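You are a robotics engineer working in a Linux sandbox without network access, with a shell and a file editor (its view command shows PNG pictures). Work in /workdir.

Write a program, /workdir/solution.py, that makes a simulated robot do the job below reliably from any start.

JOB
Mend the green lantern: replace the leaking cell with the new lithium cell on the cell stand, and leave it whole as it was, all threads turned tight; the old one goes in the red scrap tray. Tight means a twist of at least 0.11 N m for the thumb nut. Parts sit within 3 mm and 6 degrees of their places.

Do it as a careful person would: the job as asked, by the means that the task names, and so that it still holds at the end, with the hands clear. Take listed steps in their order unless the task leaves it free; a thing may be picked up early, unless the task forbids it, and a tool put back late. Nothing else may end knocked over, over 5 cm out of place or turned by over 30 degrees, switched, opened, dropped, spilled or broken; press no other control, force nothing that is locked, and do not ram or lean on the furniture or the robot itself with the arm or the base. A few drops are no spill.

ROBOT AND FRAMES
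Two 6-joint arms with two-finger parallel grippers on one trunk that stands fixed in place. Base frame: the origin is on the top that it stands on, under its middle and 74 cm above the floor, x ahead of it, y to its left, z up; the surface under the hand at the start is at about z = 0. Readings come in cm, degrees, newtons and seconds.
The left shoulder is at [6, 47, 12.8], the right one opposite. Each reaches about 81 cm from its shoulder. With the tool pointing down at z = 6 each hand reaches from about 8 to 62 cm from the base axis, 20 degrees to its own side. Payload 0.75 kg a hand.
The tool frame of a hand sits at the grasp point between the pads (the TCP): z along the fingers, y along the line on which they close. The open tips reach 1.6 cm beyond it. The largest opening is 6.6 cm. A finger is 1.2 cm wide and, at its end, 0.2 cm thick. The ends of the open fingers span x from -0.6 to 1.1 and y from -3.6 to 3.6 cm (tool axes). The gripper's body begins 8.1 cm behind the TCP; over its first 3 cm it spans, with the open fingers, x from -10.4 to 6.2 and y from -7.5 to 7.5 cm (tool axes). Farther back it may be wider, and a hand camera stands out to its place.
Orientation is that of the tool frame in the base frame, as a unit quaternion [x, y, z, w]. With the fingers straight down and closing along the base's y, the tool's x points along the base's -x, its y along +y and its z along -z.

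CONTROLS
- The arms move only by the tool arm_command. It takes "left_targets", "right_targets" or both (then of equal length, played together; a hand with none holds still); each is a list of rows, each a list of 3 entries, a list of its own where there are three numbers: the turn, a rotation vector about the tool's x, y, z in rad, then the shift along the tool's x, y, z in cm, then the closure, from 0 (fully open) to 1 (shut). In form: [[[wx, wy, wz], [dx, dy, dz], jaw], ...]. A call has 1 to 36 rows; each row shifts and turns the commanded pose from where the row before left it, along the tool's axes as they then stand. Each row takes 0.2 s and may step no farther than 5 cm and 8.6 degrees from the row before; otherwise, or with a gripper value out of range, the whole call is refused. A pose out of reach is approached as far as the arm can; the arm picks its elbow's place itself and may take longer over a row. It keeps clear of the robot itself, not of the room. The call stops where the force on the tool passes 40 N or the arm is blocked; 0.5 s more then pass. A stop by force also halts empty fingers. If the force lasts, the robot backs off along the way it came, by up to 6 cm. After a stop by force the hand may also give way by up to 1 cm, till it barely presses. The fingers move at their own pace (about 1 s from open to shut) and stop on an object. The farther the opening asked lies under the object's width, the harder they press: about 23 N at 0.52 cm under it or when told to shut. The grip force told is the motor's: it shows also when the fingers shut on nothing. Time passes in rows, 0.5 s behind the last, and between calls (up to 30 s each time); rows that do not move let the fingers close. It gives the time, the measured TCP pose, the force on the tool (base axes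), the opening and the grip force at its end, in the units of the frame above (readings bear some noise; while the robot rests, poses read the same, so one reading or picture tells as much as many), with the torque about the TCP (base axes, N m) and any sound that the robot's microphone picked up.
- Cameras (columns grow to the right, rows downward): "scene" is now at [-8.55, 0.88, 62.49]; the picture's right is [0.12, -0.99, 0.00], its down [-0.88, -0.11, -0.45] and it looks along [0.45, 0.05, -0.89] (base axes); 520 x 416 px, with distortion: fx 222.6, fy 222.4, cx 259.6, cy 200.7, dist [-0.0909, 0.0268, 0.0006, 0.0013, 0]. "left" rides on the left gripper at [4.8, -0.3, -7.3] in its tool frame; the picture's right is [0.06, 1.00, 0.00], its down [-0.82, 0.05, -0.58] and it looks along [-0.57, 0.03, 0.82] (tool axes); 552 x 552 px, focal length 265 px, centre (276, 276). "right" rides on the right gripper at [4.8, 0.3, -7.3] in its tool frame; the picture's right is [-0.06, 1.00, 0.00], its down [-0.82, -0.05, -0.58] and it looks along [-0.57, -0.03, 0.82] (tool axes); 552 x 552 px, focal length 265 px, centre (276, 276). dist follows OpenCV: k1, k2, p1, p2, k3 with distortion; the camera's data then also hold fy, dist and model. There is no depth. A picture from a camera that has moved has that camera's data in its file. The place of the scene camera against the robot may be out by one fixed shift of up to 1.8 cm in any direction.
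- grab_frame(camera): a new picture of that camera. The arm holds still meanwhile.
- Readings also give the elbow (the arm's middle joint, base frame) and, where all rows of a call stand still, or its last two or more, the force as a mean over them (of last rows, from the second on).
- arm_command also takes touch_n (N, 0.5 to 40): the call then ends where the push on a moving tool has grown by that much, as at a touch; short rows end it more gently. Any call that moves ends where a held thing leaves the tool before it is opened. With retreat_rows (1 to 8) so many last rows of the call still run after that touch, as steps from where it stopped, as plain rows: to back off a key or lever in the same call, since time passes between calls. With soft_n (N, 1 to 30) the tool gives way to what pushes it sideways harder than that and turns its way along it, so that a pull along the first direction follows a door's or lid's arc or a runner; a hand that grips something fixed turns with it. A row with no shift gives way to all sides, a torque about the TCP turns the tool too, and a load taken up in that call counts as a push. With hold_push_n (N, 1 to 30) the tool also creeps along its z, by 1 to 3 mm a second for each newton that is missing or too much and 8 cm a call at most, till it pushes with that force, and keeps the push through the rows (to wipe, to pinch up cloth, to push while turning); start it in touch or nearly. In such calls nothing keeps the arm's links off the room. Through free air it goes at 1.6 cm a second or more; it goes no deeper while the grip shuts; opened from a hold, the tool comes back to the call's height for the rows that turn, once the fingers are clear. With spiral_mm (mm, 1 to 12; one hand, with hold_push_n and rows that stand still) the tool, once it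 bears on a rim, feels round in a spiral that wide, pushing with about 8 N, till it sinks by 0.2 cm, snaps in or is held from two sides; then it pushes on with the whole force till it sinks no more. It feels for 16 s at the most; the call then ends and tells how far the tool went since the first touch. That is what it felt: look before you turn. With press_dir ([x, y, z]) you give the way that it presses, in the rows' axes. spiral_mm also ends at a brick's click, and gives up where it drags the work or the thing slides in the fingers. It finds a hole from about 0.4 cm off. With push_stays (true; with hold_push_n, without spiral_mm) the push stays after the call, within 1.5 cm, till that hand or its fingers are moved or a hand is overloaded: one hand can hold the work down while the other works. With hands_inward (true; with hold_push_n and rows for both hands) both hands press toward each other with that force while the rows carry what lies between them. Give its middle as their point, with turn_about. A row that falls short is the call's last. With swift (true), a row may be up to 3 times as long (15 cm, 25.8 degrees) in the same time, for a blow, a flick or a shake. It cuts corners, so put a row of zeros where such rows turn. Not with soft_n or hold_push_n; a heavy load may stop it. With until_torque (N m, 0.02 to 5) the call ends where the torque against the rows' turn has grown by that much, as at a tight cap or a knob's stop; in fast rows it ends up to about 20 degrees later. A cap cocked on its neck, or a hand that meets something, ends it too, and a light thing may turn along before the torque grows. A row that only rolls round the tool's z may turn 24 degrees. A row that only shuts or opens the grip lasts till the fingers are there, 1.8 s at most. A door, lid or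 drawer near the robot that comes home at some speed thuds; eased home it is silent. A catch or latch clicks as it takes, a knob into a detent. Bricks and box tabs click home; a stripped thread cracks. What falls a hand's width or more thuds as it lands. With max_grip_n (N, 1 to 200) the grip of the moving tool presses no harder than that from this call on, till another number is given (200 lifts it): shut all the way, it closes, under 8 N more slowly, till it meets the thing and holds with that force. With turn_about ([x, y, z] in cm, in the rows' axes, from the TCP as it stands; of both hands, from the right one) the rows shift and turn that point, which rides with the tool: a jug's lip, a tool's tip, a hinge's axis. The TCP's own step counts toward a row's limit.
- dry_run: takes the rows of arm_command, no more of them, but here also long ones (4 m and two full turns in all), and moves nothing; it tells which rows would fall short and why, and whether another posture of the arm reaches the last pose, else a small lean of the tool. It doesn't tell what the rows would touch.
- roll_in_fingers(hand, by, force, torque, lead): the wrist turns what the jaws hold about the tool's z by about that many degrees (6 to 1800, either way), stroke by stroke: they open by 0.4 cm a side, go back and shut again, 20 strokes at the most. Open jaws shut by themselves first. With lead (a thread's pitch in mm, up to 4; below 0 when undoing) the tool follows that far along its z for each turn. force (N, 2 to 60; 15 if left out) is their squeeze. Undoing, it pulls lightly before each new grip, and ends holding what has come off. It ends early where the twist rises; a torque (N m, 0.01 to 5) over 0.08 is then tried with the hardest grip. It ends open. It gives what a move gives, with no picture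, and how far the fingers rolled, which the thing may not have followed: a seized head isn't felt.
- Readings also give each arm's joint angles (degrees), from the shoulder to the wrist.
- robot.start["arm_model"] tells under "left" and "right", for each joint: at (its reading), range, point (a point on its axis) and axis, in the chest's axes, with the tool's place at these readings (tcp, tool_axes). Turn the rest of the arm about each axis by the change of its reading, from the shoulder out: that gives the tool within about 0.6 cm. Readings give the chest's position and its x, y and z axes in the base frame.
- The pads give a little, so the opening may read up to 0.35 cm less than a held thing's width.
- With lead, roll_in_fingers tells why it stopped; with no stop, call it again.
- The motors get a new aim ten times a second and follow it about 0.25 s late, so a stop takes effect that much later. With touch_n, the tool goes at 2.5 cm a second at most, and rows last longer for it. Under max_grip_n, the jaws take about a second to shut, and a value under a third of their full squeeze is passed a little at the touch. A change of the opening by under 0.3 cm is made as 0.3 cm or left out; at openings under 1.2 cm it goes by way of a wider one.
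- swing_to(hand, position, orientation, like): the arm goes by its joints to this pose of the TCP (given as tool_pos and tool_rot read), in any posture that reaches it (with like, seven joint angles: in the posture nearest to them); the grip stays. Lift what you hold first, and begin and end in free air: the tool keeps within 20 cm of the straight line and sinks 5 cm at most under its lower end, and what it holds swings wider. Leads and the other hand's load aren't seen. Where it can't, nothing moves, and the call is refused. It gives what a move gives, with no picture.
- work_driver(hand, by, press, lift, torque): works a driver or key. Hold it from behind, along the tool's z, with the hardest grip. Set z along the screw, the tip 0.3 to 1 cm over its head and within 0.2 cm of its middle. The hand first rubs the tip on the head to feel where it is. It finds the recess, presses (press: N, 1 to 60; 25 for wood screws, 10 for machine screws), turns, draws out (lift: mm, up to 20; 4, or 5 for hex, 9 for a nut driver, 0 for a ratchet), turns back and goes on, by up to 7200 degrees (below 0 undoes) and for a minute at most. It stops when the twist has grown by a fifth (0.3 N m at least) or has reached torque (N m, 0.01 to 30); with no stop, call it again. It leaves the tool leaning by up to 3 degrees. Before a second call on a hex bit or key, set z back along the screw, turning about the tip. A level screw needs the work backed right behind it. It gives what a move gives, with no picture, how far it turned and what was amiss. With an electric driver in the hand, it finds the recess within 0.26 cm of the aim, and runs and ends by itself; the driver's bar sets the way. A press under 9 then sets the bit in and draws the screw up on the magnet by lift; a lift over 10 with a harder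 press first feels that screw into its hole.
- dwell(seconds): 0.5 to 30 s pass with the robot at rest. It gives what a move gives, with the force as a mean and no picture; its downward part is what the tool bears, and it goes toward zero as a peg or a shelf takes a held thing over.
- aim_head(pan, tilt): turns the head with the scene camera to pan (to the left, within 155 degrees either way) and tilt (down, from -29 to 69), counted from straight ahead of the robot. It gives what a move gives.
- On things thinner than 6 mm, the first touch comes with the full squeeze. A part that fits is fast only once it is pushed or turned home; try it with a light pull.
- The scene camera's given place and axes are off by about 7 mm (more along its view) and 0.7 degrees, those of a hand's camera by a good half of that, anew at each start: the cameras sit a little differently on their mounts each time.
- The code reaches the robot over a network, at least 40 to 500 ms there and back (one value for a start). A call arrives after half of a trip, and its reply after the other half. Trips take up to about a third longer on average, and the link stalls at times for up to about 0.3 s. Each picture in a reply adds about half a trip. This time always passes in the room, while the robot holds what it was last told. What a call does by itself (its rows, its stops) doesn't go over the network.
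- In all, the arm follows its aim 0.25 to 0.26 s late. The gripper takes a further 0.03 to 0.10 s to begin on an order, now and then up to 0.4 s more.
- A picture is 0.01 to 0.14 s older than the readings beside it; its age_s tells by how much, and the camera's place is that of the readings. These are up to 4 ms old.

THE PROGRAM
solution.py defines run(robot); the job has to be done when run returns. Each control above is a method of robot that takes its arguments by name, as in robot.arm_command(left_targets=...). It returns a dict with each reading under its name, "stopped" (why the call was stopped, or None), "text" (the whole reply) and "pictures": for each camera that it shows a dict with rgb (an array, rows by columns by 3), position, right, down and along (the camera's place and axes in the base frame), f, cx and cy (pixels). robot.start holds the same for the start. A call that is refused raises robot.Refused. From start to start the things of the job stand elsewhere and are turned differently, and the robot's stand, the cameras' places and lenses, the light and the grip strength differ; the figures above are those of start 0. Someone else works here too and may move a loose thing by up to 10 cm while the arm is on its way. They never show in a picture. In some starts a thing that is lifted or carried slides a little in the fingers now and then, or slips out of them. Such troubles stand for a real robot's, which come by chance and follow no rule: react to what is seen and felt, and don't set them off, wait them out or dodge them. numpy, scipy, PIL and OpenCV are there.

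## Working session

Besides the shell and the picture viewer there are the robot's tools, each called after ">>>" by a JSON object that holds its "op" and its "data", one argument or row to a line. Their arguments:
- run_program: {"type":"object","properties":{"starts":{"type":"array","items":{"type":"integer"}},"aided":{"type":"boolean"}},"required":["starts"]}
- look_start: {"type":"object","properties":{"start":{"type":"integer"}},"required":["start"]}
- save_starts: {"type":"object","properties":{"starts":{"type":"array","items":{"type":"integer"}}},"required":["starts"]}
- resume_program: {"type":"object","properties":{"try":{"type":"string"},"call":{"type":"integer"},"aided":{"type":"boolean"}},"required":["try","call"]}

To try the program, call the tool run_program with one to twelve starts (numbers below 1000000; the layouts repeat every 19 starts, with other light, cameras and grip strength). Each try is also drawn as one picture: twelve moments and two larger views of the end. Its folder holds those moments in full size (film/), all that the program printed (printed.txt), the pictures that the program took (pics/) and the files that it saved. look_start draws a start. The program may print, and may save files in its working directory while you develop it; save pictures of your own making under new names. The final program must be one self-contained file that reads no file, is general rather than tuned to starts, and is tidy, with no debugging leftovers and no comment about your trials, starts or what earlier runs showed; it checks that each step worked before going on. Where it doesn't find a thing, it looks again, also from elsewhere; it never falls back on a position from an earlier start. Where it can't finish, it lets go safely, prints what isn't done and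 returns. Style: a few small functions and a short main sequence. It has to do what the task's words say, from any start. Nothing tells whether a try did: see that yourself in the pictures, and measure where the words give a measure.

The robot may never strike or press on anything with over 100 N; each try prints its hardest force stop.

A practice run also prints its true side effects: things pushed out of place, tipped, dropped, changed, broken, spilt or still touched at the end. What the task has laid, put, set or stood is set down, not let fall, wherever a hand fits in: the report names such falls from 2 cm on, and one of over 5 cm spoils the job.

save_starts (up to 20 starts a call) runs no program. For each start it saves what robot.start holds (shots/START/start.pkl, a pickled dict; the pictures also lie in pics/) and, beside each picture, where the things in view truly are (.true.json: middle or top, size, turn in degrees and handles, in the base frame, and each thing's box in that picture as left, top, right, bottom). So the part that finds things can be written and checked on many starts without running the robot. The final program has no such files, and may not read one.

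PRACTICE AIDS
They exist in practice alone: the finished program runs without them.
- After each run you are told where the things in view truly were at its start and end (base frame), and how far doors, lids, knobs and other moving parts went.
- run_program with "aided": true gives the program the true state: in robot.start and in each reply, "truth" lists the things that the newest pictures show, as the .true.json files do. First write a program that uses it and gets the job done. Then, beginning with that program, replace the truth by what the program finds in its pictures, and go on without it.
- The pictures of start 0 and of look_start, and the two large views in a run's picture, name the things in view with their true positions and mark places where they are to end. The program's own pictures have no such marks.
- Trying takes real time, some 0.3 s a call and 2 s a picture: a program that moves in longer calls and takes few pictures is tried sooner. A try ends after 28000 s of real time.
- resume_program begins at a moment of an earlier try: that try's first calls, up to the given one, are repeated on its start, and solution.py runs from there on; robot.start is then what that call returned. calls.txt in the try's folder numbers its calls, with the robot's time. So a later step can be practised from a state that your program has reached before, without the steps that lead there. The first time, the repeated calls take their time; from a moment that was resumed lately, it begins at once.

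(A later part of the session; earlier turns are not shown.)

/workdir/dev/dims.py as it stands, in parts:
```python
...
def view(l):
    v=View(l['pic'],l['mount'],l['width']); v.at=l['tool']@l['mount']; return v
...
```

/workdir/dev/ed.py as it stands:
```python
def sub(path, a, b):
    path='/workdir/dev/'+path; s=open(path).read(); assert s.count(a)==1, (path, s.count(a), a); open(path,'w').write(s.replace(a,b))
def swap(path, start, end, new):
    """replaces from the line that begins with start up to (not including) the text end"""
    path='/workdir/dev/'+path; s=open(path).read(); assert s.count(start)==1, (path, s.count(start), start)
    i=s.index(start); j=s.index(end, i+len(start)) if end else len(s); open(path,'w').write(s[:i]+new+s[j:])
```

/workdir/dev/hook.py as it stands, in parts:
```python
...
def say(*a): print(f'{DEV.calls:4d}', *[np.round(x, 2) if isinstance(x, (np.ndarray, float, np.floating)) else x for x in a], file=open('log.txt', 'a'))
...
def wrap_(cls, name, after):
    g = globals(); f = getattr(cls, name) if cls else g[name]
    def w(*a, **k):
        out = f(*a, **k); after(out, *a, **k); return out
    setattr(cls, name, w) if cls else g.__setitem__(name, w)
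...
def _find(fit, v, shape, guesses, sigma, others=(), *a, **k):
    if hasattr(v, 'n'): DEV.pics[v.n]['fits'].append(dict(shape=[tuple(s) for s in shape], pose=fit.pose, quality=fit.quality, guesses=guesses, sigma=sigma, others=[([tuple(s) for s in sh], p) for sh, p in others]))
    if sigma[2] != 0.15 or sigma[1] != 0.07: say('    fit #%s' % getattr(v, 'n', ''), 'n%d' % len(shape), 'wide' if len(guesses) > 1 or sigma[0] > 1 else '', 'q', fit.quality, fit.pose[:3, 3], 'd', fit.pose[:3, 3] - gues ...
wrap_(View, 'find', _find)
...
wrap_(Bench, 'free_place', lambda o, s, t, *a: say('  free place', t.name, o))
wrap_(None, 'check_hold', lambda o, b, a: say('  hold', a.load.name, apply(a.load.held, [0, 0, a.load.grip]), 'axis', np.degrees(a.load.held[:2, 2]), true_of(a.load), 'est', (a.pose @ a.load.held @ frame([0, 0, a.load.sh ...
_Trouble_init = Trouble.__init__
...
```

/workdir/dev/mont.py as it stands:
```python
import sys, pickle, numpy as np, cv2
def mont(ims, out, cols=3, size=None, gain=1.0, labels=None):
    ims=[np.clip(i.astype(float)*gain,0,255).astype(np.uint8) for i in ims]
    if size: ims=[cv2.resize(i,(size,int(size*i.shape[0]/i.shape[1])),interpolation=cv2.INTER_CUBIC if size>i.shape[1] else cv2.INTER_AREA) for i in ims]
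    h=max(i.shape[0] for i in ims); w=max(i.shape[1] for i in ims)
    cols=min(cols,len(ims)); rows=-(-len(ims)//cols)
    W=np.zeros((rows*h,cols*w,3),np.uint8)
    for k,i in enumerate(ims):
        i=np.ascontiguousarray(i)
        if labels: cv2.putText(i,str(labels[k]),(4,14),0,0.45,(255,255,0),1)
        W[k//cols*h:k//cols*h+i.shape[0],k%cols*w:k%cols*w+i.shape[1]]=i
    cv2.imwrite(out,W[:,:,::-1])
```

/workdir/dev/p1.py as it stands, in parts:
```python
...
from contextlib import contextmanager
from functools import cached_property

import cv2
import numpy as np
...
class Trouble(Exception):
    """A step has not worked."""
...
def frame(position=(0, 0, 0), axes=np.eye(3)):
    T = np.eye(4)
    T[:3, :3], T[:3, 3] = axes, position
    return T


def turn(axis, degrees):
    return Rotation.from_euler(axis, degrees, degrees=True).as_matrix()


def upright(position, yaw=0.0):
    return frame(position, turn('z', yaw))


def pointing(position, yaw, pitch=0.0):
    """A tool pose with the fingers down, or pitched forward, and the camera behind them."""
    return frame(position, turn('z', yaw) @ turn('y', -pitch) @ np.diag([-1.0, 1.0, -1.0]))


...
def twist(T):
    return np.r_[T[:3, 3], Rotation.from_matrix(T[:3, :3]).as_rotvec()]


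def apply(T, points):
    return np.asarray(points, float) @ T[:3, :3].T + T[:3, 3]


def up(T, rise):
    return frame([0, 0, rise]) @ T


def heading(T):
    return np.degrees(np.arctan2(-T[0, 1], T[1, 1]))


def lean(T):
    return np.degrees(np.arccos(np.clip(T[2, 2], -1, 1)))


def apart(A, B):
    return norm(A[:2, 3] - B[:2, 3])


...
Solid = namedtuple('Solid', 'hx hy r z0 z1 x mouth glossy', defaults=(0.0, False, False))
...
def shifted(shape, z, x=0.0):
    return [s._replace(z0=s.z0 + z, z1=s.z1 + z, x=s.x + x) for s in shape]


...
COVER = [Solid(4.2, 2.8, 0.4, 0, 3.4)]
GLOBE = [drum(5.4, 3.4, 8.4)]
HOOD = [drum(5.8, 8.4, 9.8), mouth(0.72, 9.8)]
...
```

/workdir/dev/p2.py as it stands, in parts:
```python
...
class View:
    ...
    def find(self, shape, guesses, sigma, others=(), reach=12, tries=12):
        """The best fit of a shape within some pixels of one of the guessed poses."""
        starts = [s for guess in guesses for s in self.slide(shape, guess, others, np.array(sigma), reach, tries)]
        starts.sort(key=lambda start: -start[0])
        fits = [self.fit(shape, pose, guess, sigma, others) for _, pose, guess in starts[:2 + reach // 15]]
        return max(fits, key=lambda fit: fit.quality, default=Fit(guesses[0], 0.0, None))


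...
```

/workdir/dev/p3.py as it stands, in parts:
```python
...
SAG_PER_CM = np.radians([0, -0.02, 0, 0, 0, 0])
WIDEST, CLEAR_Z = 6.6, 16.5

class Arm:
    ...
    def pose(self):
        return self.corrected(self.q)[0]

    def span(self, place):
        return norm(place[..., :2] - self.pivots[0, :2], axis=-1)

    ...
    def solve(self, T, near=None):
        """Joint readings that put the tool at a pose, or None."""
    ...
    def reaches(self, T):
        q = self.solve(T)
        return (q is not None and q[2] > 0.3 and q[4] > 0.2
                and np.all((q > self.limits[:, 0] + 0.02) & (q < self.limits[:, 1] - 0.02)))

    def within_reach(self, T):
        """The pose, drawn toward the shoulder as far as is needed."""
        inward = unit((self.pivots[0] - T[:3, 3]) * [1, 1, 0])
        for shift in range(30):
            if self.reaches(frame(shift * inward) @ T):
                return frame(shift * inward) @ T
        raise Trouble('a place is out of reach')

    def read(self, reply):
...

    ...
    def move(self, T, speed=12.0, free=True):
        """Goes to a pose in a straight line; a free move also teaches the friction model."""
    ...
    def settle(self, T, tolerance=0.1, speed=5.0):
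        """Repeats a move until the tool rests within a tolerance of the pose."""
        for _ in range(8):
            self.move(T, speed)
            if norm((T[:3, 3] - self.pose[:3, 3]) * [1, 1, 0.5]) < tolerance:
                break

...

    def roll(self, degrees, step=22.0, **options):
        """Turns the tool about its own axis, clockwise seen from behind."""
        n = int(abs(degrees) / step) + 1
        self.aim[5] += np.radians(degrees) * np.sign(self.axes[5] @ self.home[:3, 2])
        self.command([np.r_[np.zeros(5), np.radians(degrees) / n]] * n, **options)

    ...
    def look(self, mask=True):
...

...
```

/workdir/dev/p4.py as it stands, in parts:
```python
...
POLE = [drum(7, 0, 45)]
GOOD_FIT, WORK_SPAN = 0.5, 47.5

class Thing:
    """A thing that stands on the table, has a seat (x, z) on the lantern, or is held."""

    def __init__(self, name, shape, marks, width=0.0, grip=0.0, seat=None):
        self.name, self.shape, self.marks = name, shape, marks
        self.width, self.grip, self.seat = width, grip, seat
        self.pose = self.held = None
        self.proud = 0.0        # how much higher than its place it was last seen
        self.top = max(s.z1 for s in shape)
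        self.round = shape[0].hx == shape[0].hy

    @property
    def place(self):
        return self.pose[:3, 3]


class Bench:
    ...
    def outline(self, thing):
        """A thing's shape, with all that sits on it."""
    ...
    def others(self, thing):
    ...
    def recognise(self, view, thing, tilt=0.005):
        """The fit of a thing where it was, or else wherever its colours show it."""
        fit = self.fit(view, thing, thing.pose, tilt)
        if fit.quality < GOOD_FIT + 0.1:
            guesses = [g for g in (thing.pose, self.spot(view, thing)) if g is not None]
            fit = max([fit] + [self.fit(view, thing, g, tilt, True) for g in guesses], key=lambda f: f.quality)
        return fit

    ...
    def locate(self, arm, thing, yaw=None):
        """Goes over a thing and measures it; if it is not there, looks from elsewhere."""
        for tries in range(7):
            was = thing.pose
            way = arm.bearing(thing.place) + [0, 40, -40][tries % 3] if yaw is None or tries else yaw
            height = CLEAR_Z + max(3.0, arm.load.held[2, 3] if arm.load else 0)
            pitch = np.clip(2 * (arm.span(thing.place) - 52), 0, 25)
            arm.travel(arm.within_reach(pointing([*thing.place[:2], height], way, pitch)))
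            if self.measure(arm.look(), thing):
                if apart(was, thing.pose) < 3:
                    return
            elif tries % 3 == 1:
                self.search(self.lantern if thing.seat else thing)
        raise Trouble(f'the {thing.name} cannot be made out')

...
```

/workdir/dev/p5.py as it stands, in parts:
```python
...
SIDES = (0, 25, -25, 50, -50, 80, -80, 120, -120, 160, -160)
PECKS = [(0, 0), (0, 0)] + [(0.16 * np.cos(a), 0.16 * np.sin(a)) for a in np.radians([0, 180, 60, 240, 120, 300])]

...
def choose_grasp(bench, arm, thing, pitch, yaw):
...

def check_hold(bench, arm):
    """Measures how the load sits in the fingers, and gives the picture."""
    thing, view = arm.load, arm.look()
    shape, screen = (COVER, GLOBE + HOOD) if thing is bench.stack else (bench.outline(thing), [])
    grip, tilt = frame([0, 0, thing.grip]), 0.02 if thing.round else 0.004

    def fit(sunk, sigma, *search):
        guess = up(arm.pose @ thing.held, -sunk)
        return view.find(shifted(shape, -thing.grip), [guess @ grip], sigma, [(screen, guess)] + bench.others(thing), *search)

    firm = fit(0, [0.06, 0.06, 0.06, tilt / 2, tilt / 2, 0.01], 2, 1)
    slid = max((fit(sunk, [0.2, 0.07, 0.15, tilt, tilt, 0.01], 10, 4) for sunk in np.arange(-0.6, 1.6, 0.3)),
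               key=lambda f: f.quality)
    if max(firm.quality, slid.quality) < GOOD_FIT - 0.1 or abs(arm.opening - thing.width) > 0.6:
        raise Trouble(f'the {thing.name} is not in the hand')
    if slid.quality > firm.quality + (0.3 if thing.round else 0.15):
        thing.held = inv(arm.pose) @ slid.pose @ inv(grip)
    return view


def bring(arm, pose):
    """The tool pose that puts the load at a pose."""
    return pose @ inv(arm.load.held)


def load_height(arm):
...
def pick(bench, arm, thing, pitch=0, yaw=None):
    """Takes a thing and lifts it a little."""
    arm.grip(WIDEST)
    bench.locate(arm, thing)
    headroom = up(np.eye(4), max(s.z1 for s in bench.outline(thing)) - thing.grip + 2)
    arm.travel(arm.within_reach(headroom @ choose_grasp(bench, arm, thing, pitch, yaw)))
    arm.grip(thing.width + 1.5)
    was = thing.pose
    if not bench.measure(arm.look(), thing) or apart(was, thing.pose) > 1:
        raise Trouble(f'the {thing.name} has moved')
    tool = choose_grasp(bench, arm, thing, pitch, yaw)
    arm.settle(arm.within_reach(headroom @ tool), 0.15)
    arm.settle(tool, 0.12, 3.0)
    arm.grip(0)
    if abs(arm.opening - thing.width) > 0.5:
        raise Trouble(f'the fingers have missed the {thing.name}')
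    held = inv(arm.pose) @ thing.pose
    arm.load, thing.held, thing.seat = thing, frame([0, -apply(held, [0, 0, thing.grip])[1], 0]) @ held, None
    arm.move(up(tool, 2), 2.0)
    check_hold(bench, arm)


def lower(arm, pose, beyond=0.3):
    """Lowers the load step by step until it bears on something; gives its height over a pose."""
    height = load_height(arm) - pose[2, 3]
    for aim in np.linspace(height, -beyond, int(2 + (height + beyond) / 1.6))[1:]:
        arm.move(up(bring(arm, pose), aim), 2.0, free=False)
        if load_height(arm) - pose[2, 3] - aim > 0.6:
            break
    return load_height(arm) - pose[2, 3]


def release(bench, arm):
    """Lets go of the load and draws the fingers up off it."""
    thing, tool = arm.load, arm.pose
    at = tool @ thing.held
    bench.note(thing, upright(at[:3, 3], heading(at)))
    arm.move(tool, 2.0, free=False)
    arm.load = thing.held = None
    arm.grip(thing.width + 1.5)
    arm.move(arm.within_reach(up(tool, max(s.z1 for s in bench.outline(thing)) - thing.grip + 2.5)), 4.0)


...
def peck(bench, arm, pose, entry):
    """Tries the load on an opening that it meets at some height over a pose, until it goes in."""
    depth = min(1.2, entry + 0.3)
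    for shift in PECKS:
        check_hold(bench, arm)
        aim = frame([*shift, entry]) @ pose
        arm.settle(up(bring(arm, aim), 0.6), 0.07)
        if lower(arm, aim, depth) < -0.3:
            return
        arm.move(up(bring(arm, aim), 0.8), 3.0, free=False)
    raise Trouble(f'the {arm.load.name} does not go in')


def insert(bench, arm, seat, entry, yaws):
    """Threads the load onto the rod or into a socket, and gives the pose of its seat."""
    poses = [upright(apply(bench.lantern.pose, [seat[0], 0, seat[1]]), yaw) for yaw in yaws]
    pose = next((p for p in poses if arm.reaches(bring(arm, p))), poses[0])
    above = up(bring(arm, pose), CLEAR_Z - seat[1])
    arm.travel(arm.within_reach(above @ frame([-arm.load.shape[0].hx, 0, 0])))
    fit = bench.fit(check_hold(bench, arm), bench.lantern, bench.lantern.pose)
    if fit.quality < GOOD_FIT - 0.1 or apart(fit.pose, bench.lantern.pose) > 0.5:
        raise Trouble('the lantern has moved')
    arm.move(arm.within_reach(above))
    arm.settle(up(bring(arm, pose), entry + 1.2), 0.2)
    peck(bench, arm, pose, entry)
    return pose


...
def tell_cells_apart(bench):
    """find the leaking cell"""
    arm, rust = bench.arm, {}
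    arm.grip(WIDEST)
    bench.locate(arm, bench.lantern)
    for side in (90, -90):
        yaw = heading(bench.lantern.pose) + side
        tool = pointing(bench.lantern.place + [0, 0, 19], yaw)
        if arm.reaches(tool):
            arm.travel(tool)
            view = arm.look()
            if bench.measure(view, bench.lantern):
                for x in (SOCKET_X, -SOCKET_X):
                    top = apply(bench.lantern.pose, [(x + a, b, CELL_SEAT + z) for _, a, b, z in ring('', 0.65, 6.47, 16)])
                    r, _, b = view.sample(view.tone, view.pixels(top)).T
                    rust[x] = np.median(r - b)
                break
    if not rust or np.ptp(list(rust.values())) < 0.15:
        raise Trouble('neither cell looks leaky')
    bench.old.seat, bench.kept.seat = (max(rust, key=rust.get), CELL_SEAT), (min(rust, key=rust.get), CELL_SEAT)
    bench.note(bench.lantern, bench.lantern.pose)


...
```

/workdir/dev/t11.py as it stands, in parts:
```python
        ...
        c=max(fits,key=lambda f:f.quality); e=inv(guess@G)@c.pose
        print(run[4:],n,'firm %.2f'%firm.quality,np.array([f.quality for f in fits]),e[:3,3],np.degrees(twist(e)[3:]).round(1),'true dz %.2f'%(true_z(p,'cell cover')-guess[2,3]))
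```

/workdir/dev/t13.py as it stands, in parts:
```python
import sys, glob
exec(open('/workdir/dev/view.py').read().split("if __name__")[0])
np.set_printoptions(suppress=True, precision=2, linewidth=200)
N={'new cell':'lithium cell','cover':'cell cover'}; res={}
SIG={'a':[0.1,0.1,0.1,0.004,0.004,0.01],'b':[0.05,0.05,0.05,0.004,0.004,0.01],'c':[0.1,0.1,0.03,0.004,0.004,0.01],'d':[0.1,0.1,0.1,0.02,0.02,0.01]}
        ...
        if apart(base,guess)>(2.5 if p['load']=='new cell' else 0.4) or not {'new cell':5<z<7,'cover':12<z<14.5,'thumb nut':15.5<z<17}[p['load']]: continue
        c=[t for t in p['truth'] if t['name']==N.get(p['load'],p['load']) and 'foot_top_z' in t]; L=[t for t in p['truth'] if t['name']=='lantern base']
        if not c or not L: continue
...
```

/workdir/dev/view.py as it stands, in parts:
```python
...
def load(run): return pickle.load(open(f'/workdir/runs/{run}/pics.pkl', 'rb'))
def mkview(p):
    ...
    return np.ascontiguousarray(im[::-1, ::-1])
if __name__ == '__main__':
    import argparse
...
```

```bash
cd /workdir && cat > dev/t12.py <<'E'
import sys, glob, time
exec(open('/workdir/dev/view.py').read().split("if __name__")[0])
np.set_printoptions(suppress=True, precision=2, linewidth=200)
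N={'new cell':'lithium cell'}; res={}
for run in sys.argv[1:]:
    P=load(run); first=None; last=None
    for n,p in enumerate(P):
        if p['load']!=last: first=None; last=p['load']
        if p['load'] not in ('new cell','leaking cell') or not p['fits']: continue
        f0=p['fits'][0]; sh=[Solid(*s) for s in f0['shape']]; grip=-sh[0].z0; G=frame([0,0,grip])
        if grip<1: continue
        v=mkview(p); guess=f0['guesses'][0]
        if first is None: first=inv(p['tool'])@guess
        guess=p['tool']@first; guess=guess@upright([0,0,0],heading(p['tool'])-heading(guess))
        ot=[([Solid(*s) for s in a],b) for a,b in f0['others']]
        c=[t for t in p['truth'] if t['name']==N.get(p['load'],p['load']) and 'foot_top_z' in t]
        if not c: continue
        t=min(c,key=lambda t:norm(np.array(t['centre'])-guess[:3,3]+[0,0,2.5])); t0=time.time()
        fits={(s,w):v.find(sh,[up(guess,-s)@frame(axes=turn('y',w))],[0.06,0.06,0.12,0.015,0.03,0.01],ot,4,1) for s in (-0.6,-0.3,0,0.3,0.6,0.9,1.2) for w in (-12,-6,0,6,12)}
        k=max(fits,key=lambda k:fits[k].quality-0.1*(k[0]!=0)-0.1*(k[1]!=0)); c=fits[k]; e=inv(guess)@c.pose
        true=t['foot_top_z'][0]-(guess@inv(G))[2,3]; sw=np.degrees(twist(e)[3:5])
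        res.setdefault(p['load'],[]).append((e[2,3]-true,true,lean(c.pose)-t['tilt'],c.quality))
        if k!=(0,0) or abs(true)>0.35 or c.quality<0.6 or abs(sw).max()>2: print(run[4:],n,p['load'],k,'q0 %.2f q %.2f'%(fits[0,0].quality,c.quality),e[:3,3],sw.round(1),'true dz %.2f'%true,'tilt',t['tilt'])
print(time.time()-t0)
for k,r in res.items():
    r=np.array(r); print(k,len(r),'z err',r[:,0].mean().round(2),r[:,0].std().round(2),'kin err',r[:,1].std().round(2),'tilt err',r[:,2].mean().round(2),r[:,2].std().round(2),'minq',r[:,3].min().round(2))
E
python3 dev/t12.py $(cd runs; ls -d 026_*) 025_start11 025_start13 025_start14 023_start7 | sed 's/  */ /g'
```

```text
start19 66 leaking cell (0, -12) q0 0.58 q 0.87 [ 0.05 -0.06 0.13] [ -0. -11.6] true dz 0.40 tilt 1
start20 51 leaking cell (-0.3, 0) q0 0.69 q 0.87 [ 0.01 -0. 0.36] [-0.2 0.8] true dz -0.19 tilt 0
start20 59 new cell (-0.3, 0) q0 0.72 q 0.87 [-0.06 0.01 0.09] [ 0.5 -0.9] true dz -0.04 tilt 1
start21 46 leaking cell (0.6, 0) q0 0.32 q 0.84 [-0.11 0. -0.78] [-0.1 -1.1] true dz -0.60 tilt 0
start21 47 leaking cell (0.6, 0) q0 0.49 q 0.90 [-0.12 0.02 -0.78] [0.3 1.5] true dz -0.61 tilt 1
start22 34 leaking cell (0.6, 0) q0 0.80 q 0.90 [ 0.14 -0. -0.28] [-0.1 0.3] true dz 0.07 tilt 1
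start23 49 leaking cell (-0.3, 0) q0 0.66 q 0.77 [ 0.04 -0.03 0.43] [0.3 0.3] true dz 0.05 tilt 1
start23 51 leaking cell (-0.6, 0) q0 0.62 q 0.80 [-0.02 -0.04 0.59] [ 0.4 -1.2] true dz 0.53 tilt 1
start24 36 leaking cell (0, 6) q0 0.64 q 0.79 [ 0.01 -0.02 -0.01] [-0.3 5.9] true dz -0.00 tilt 0
start26 62 leaking cell (-0.6, -12) q0 0.50 q 0.71 [ 0.11 -0.09 0.92] [ 0.5 -11.7] true dz 0.08 tilt 1
start26 64 leaking cell (-0.6, -12) q0 0.43 q 0.69 [ 0.13 -0.06 0.9 ] [ 1.1 -12.3] true dz 0.87 tilt 1
start27 36 leaking cell (0, 6) q0 0.70 q 0.81 [ 0.04 -0.02 0.04] [-0.2 6.1] true dz -0.13 tilt 0
start28 76 new cell (0, -6) q0 0.46 q 0.84 [0. 0. 0.07] [-0.7 -7.5] true dz 0.03 tilt 8
start28 77 new cell (-0.6, -12) q0 0.29 q 0.58 [0.03 0.04 0.62] [ -0.2 -15.2] true dz 0.20 tilt 18
start28 78 new cell (0, -12) q0 0.29 q 0.44 [ 0.03 -0.01 0.01] [ -0.2 -13.1] true dz 0.15 tilt 18
start28 79 new cell (0, -12) q0 0.31 q 0.42 [ 0.04 -0.01 0.01] [ -0.1 -12.9] true dz 0.16 tilt 18
start28 80 new cell (0, -12) q0 0.23 q 0.47 [ 0.04 -0.01 0.01] [ -0.2 -13. ] true dz 0.16 tilt 18
start28 81 new cell (0, -12) q0 0.23 q 0.41 [ 0.03 -0.01 0.01] [ -0.1 -12.9] true dz 0.10 tilt 18
start11 62 leaking cell (-0.6, 0) q0 0.59 q 0.75 [-0.04 -0.01 0.63] [ 1. -0.] true dz -0.01 tilt 0
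start11 64 leaking cell (-0.6, 0) q0 0.32 q 0.73 [-0.04 -0.01 0.62] [ 0.6 -0.7] true dz 0.56 tilt 0
start13 62 leaking cell (-0.6, 0) q0 0.72 q 0.84 [-0.07 -0.01 0.53] [0.3 0.3] true dz 0.03 tilt 1
start13 68 new cell (-0.6, 0) q0 0.73 q 0.87 [-0.06 -0.01 0.56] [ 0.4 -0.4] true dz -0.04 tilt 1
start13 69 new cell (-0.6, 0) q0 0.73 q 0.86 [-0.05 -0.02 0.54] [ 0.4 -0.2] true dz 0.09 tilt 1
start14 62 leaking cell (0.9, 0) q0 0.46 q 0.74 [ 0.03 -0.01 -0.83] [ 0.3 -1.9] true dz -0.53 tilt 1
start14 64 leaking cell (1.2, 0) q0 0.45 q 0.77 [ 0.14 -0.02 -1. ] [ 0. -0.6] true dz -0.64 tilt 2
start14 77 new cell (0.6, 0) q0 0.63 q 0.80 [ 0.12 0.03 -0.36] [ 0.3 -0.4] true dz 0.00 tilt 1
start7 72 new cell (0.3, 0) q0 0.66 q 0.81 [ 0.03 0.01 -0.28] [-0.1 -0.7] true dz -0.01 tilt 1
start7 73 new cell (0.6, 0) q0 0.66 q 0.79 [ 0.1 0. -0.38] [-0.2 0.6] true dz -0.49 tilt 0
0.6602215766906738
leaking cell 60 z err 0.03 0.22 kin err 0.23 tilt err 0.94 2.61 minq 0.67
new cell 59 z err 0.04 0.15 kin err 0.13 tilt err -0.38 1.38 minq 0.41
```

```bash
cd /workdir && cp -r dev /tmp/dev_bak_026 && cat > /tmp/e.py <<'E'
import sys; sys.path.insert(0,'/workdir/dev')
from ed import *
sub('p1.py',"from functools import cached_property\n","from functools import cached_property\nfrom itertools import product\n")
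# wrist margin, blocked hand, joint-based travel
sub('p3.py',"np.all((q > self.limits[:, 0] + 0.02) & (q < self.limits[:, 1] - 0.02)))","np.all((q > self.limits[:, 0] + MARGIN) & (q < self.limits[:, 1] - MARGIN)))")
sub('p3.py',"WIDEST, CLEAR_Z = 6.6, 16.5","MARGIN = np.radians([1, 1, 1, 1, 1, 5])                     # kept from the joints' limits\nWIDEST, CLEAR_Z = 6.6, 16.5")
swap('p3.py',"        for _ in range(8):\n            self.move(T, speed)","    def roll(",'''        for tries in range(8):
            self.move(T, speed)
            miss = T[:3, 3] - self.pose[:3, 3]
            if norm(miss * [1, 1, 0.5]) < tolerance:
                return
            if tries and norm(miss) > 0.55:
                self.aim_doubt = 1.0
                raise Trouble(f'something is in the way of the {self.side} hand')

    def travel(self, T):
        """Goes to a pose by way of a height at which the hand and its load clear everything."""
        here, goal = self.pose, self.solve(T)
        if goal is None or apart(here, T) > 1.5 or abs(goal - self.q)[5] > 0.2 or lean(inv(here) @ T) > 10:
            for end in (here, T):
                if end[2, 3] < self.clear_height - 0.5:
                    self.move(self.within_reach(up(end, self.clear_height - end[2, 3])), 8.0)
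        self.move(T, 8.0)

''')
sub('p3.py','''    def span(self, place):''','''    @property
    def clear_height(self):
        return CLEAR_Z + max(3.0, self.load.held[2, 3] if self.load else 0)

    def span(self, place):''')
sub('p4.py','''            height = CLEAR_Z + max(3.0, arm.load.held[2, 3] if arm.load else 0)
''','')
sub('p4.py',"pointing([*thing.place[:2], height], way, pitch)","pointing([*thing.place[:2], arm.clear_height], way, pitch)")
# lantern yaw
sub('p4.py',"if fit.quality < GOOD_FIT + 0.1:\n            guesses","if fit.quality < SURE_FIT:\n            guesses")
sub('p4.py',"GOOD_FIT, WORK_SPAN = 0.5, 47.5","GOOD_FIT, SURE_FIT, WORK_SPAN = 0.5, 0.75, 47.5")
swap('p5.py',"def check_hold(bench, arm):","def bring(",'''def check_hold(bench, arm, swings=(0,), fresh=False):
    """Measures how the load sits in the fingers, where it may have slid or swung; gives the picture."""
    thing, view = arm.load, arm.look()
    shape, screen = (COVER, GLOBE + HOOD) if thing is bench.stack else (bench.outline(thing), [])
    grip, tilt, fits = frame([0, 0, thing.grip]), 0.015 if thing.round else 0.004, {}
    for sunk, swing in product(SLIDES, swings):
        guess = up(arm.pose, -sunk) @ thing.held @ grip @ frame(axes=turn('y', swing))
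        fits[sunk, swing] = view.find(shifted(shape, -thing.grip), [guess], [0.08, 0.06, 0.12, tilt, 2 * tilt, 0.01],
                                      [(screen, guess @ inv(grip))] + bench.others(thing), 6, 1)
    sunk, swing = max(fits, key=lambda change: fits[change].quality - 0.15 * np.count_nonzero(change))
    if fits[sunk, swing].quality < GOOD_FIT - 0.1 or abs(arm.opening - thing.width) > 0.6:
        raise Trouble(f'the {thing.name} is not in the hand')
    seen = inv(arm.pose) @ fits[sunk, swing].pose
    if fresh or sunk or swing:
        thing.held = frame(seen[:3, 3], (seen if swing else thing.held)[:3, :3]) @ inv(grip)
    return view


''')
sub('p5.py',"PECKS = [(0, 0), (0, 0)] + [(0.16 * np.cos(a), 0.16 * np.sin(a)) for a in np.radians([0, 180, 60, 240, 120, 300])]",
'''SLIDES, SWINGS = (0, -0.6, -0.3, 0.3, 0.6, 0.9, 1.2), (0, 4, -4, 9, -9, 15, -15)
PECKS = [(0, 0)] * 2 + [(r * np.cos(a), r * np.sin(a)) for r in (0.16, 0.3) for a in np.radians([0, 180, 60, 240, 120, 300])]''')
swap('p5.py',"    tool = choose_grasp(bench, arm, thing, pitch, yaw)\n    arm.settle(arm.within","def release(",'''    tool = choose_grasp(bench, arm, thing, pitch, yaw)
    arm.travel(arm.within_reach(headroom @ tool))
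    arm.settle(arm.within_reach(headroom @ tool), 0.15)
    arm.settle(tool, 0.12, 3.0)
    arm.grip(0)
    if abs(arm.opening - thing.width) > 0.5:
        raise Trouble(f'the fingers have missed the {thing.name}')
    held = inv(arm.pose) @ (upright(thing.place, heading(tool)) if thing.round else thing.pose)
    arm.load, thing.held, thing.seat = thing, frame([0, -apply(held, [0, 0, thing.grip])[1], 0]) @ held, None
    arm.move(up(tool, 2), 2.0)
    check_hold(bench, arm, fresh=True)


def lower(arm, pose, beyond=1.0):
    """Lowers the load step by step until it bears on something; gives its height over a pose."""
    height = load_height(arm) - pose[2, 3]
    for aim in np.linspace(height, -beyond, int(2 + (height + beyond) / 0.5))[1:]:
        arm.move(up(bring(arm, pose), aim), 2.0, free=False)
        before, height = height, load_height(arm) - pose[2, 3]
        if height - aim > 0.45 and before - height < 0.15:
            break
    return height


''')
swap('p5.py',"    depth = min(1.2, entry + 0.3)","def insert(",'''    depth, tall = min(1.2, entry + 0.3), arm.load.round and arm.load.top > 2
    for k, shift in enumerate(PECKS):
        check_hold(bench, arm, SWINGS if k and tall else (0,))
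        aim = frame([0, 0, entry]) @ pose @ frame([*shift, 0])
        arm.settle(up(bring(arm, aim), 0.6), 0.07)
        if lower(arm, aim, depth) < -0.3 * depth:
            return
        arm.move(up(bring(arm, aim), 0.8), 3.0, free=False)
    raise Trouble(f'the {arm.load.name} does not go in')


''')
sub('hook.py',"wrap_(None, 'check_hold', lambda o, b, a: say(","wrap_(None, 'check_hold', lambda o, b, a, *r, **k: say(")
sub('hook.py',"if sigma[2] != 0.15 or sigma[1] != 0.07: say","if sigma[1] != 0.06: say")
E
python3 /tmp/e.py; sed -n '/^def peck/,/^def insert/p' dev/p5.py
```

```text
def peck(bench, arm, pose, entry):
    """Tries the load on an opening that it meets at some height over a pose, until it goes in."""
    depth, tall = min(1.2, entry + 0.3), arm.load.round and arm.load.top > 2
    for k, shift in enumerate(PECKS):
        check_hold(bench, arm, SWINGS if k and tall else (0,))
        aim = frame([0, 0, entry]) @ pose @ frame([*shift, 0])
        arm.settle(up(bring(arm, aim), 0.6), 0.07)
        if lower(arm, aim, depth) < -0.3 * depth:
            return
        arm.move(up(bring(arm, aim), 0.8), 3.0, free=False)
    raise Trouble(f'the {arm.load.name} does not go in')


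def insert(bench, arm, seat, entry, yaws):
```

```bash
cd /workdir && sed -i 's/if lower(arm, aim, depth) < -0.3 \* depth:/if lower(arm, aim, depth) < -min(entry, depth) \/ 2:/' dev/p5.py && cat runs/024_start7/printed.txt | cut -c1-250 | head -30; python3 - <<'E'
import pickle
P=pickle.load(open('/workdir/runs/023_start7/pics.pkl','rb'))
for n in (82,93,95,100,101,102,103,104,105,106):
    print(n,P[n]['call'],[(t['name'][:9],t['centre'],t['tilt']) for t in P[n]['truth'] if t['name'] in('cell cover','reflector disc','diode tower','lantern globe','lantern hood')])
print([t for t in P[82]['truth'] if t['name'] in('reflector disc','diode tower','lantern globe','cell stand')])
import glob
s=pickle.load(open('/workdir/shots/0/start.pkl','rb')); print(s['arm_model']['left']['range'])
E
```

```text
1169.0 5.98 5.52 26.7  [2.0, 5.5, 9.9] []
1170.4 6.72 5.52 27.2  [2.8, 6.2, 10.6] []
1171.8 7.47 5.52 27.2  [3.5, 7.0, 11.4] []
1173.3 8.3 5.36 25.4  [0.0, 3.4, 7.9] []
1174.7 9.12 5.36 27.0  [0.0, 3.4, 8.7] []
1176.2 9.93 5.36 26.7  [0.0, 3.4, 9.5] []
1177.6 10.78 5.36 26.8  [0.0, 3.4, 10.3] []
1179.0 11.54 5.36 26.8  [0.0, 3.4, 11.1] []
1180.5 12.43 5.36 26.7  [0.0, 3.4, 12.0] []
1181.9 13.26 5.36 26.8  [0.0, 3.4, 12.8] []
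1183.3 13.94 5.36 26.9  [0.0, 3.4, 13.5] []
1184.7 14.81 5.36 26.9  [0.0, 3.4, 14.4] []
1186.1 15.58 5.36 26.7  [0.0, 3.4, 15.1] []
1187.6 16.42 5.36 26.7  [0.0, 3.4, 16.0] []
1189.0 17.21 5.36 26.8  [0.0, 3.4, 16.7] []
1190.5 17.98 5.36 26.6  [0.0, 3.4, 17.5] []
82 436 [('cell cove', [20.8, 22.6, 3.4], 1), ('reflector', [20.8, 22.6, 5.6], 1), ('diode tow', [20.8, 22.5, 7.8], 1), ('lantern g', [20.8, 22.6, 7.6], 1), ('lantern h', [20.8, 22.5, 10.5], 1)]
93 518 [('cell cove', [21.9, 21.7, 3.2], 1), ('reflector', [22.0, 21.7, 5.4], 1), ('diode tow', [22.0, 21.7, 7.6], 1), ('lantern g', [21.9, 21.7, 7.4], 1), ('lantern h', [21.9, 21.7, 10.3], 1)]
95 532 [('cell cove', [22.2, 21.4, 1.7], 0), ('reflector', [22.2, 21.4, 3.9], 0), ('diode tow', [22.2, 21.3, 6.1], 0), ('lantern g', [22.2, 21.4, 5.9], 0), ('lantern h', [22.1, 21.3, 8.8], 0)]
100 551 [('cell cove', [22.2, 21.4, 1.7], 0), ('reflector', [22.2, 21.4, 3.9], 0), ('diode tow', [22.2, 21.3, 6.1], 0), ('lantern g', [22.2, 21.4, 5.9], 0), ('lantern h', [22.1, 21.3, 8.8], 0)]
101 557 [('cell cove', [22.3, 21.5, 3.5], 0), ('reflector', [22.3, 21.4, 5.7], 0), ('diode tow', [22.3, 21.4, 7.8], 0), ('lantern g', [22.2, 21.4, 7.7], 0), ('lantern h', [22.2, 21.4, 10.6], 0)]
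102 561 [('cell cove', [22.2, 21.4, 1.7], 0), ('reflector', [22.1, 21.4, 3.9], 0), ('diode tow', [21.6, 21.0, 6.1], 0), ('lantern g', [22.1, 21.4, 5.9], 0), ('lantern h', [13.2, 0.3, 19.8], 5)]
103 571 [('cell cove', [22.2, 21.4, 1.7], 0), ('reflector', [22.1, 21.4, 3.9], 0), ('diode tow', [21.6, 21.0, 6.1], 0), ('lantern g', [22.1, 21.4, 5.9], 0), ('lantern h', [32.6, 29.0, 5.6], 5)]
104 580 [('cell cove', [22.2, 21.4, 1.7], 0), ('reflector', [22.1, 21.4, 3.9], 0), ('diode tow', [21.6, 21.0, 6.1], 0), ('lantern g', [22.1, 21.4, 5.9], 0), ('lantern h', [33.0, 29.3, 5.8], 4)]
105 589 [('cell cove', [22.2, 21.4, 1.7], 0), ('reflector', [22.1, 21.4, 3.9], 0), ('diode tow', [21.6, 21.0, 6.1], 0), ('lantern g', [22.1, 21.4, 5.9], 0), ('lantern h', [33.1, 29.2, 5.4], 5)]
106 598 [('cell cove', [22.2, 21.4, 1.7], 0), ('reflector', [22.1, 21.4, 3.9], 0), ('diode tow', [21.6, 21.0, 6.1], 0), ('lantern g', [22.1, 21.4, 5.9], 0), ('lantern h', [33.4, 29.3, 5.6], 5)]
[{'name': 'reflector disc', 'centre': [20.8, 22.6, 5.6], 'size': [4.5, 4.5, 1.0], 'yaw': -59.0, 'tilt': 1, 'foot_top_z': [5.1, 6.1]}, {'name': 'diode tower', 'centre': [20.8, 22.5, 7.8], 'size': [2.2, 2.2, 3.3], 'yaw': -59.0, 'tilt': 1, 'foot_top_z': [6.1, 9.4]}, {'name': 'lantern globe', 'centre': [20.8, 22.6, 7.6], 'size': [5.4, 5.3, 5.0], 'yaw': -59.0, 'tilt': 1, 'foot_top_z': [5.1, 10.2]}, {'name': 'cell stand', 'centre': [32.0, 15.0, 1.0], 'size': [10.0, 5.0, 2.0], 'yaw': -90.0, 'tilt': 0, 'foot_top_z': [0.0, 2.0]}]
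[[-175.0, 175.0], [-104.0, 70.0], [0.0, 0.0], [2.0, 178.0], [-175.0, 175.0], [-105.0, 126.0], [-175.0, 175.0]]
```

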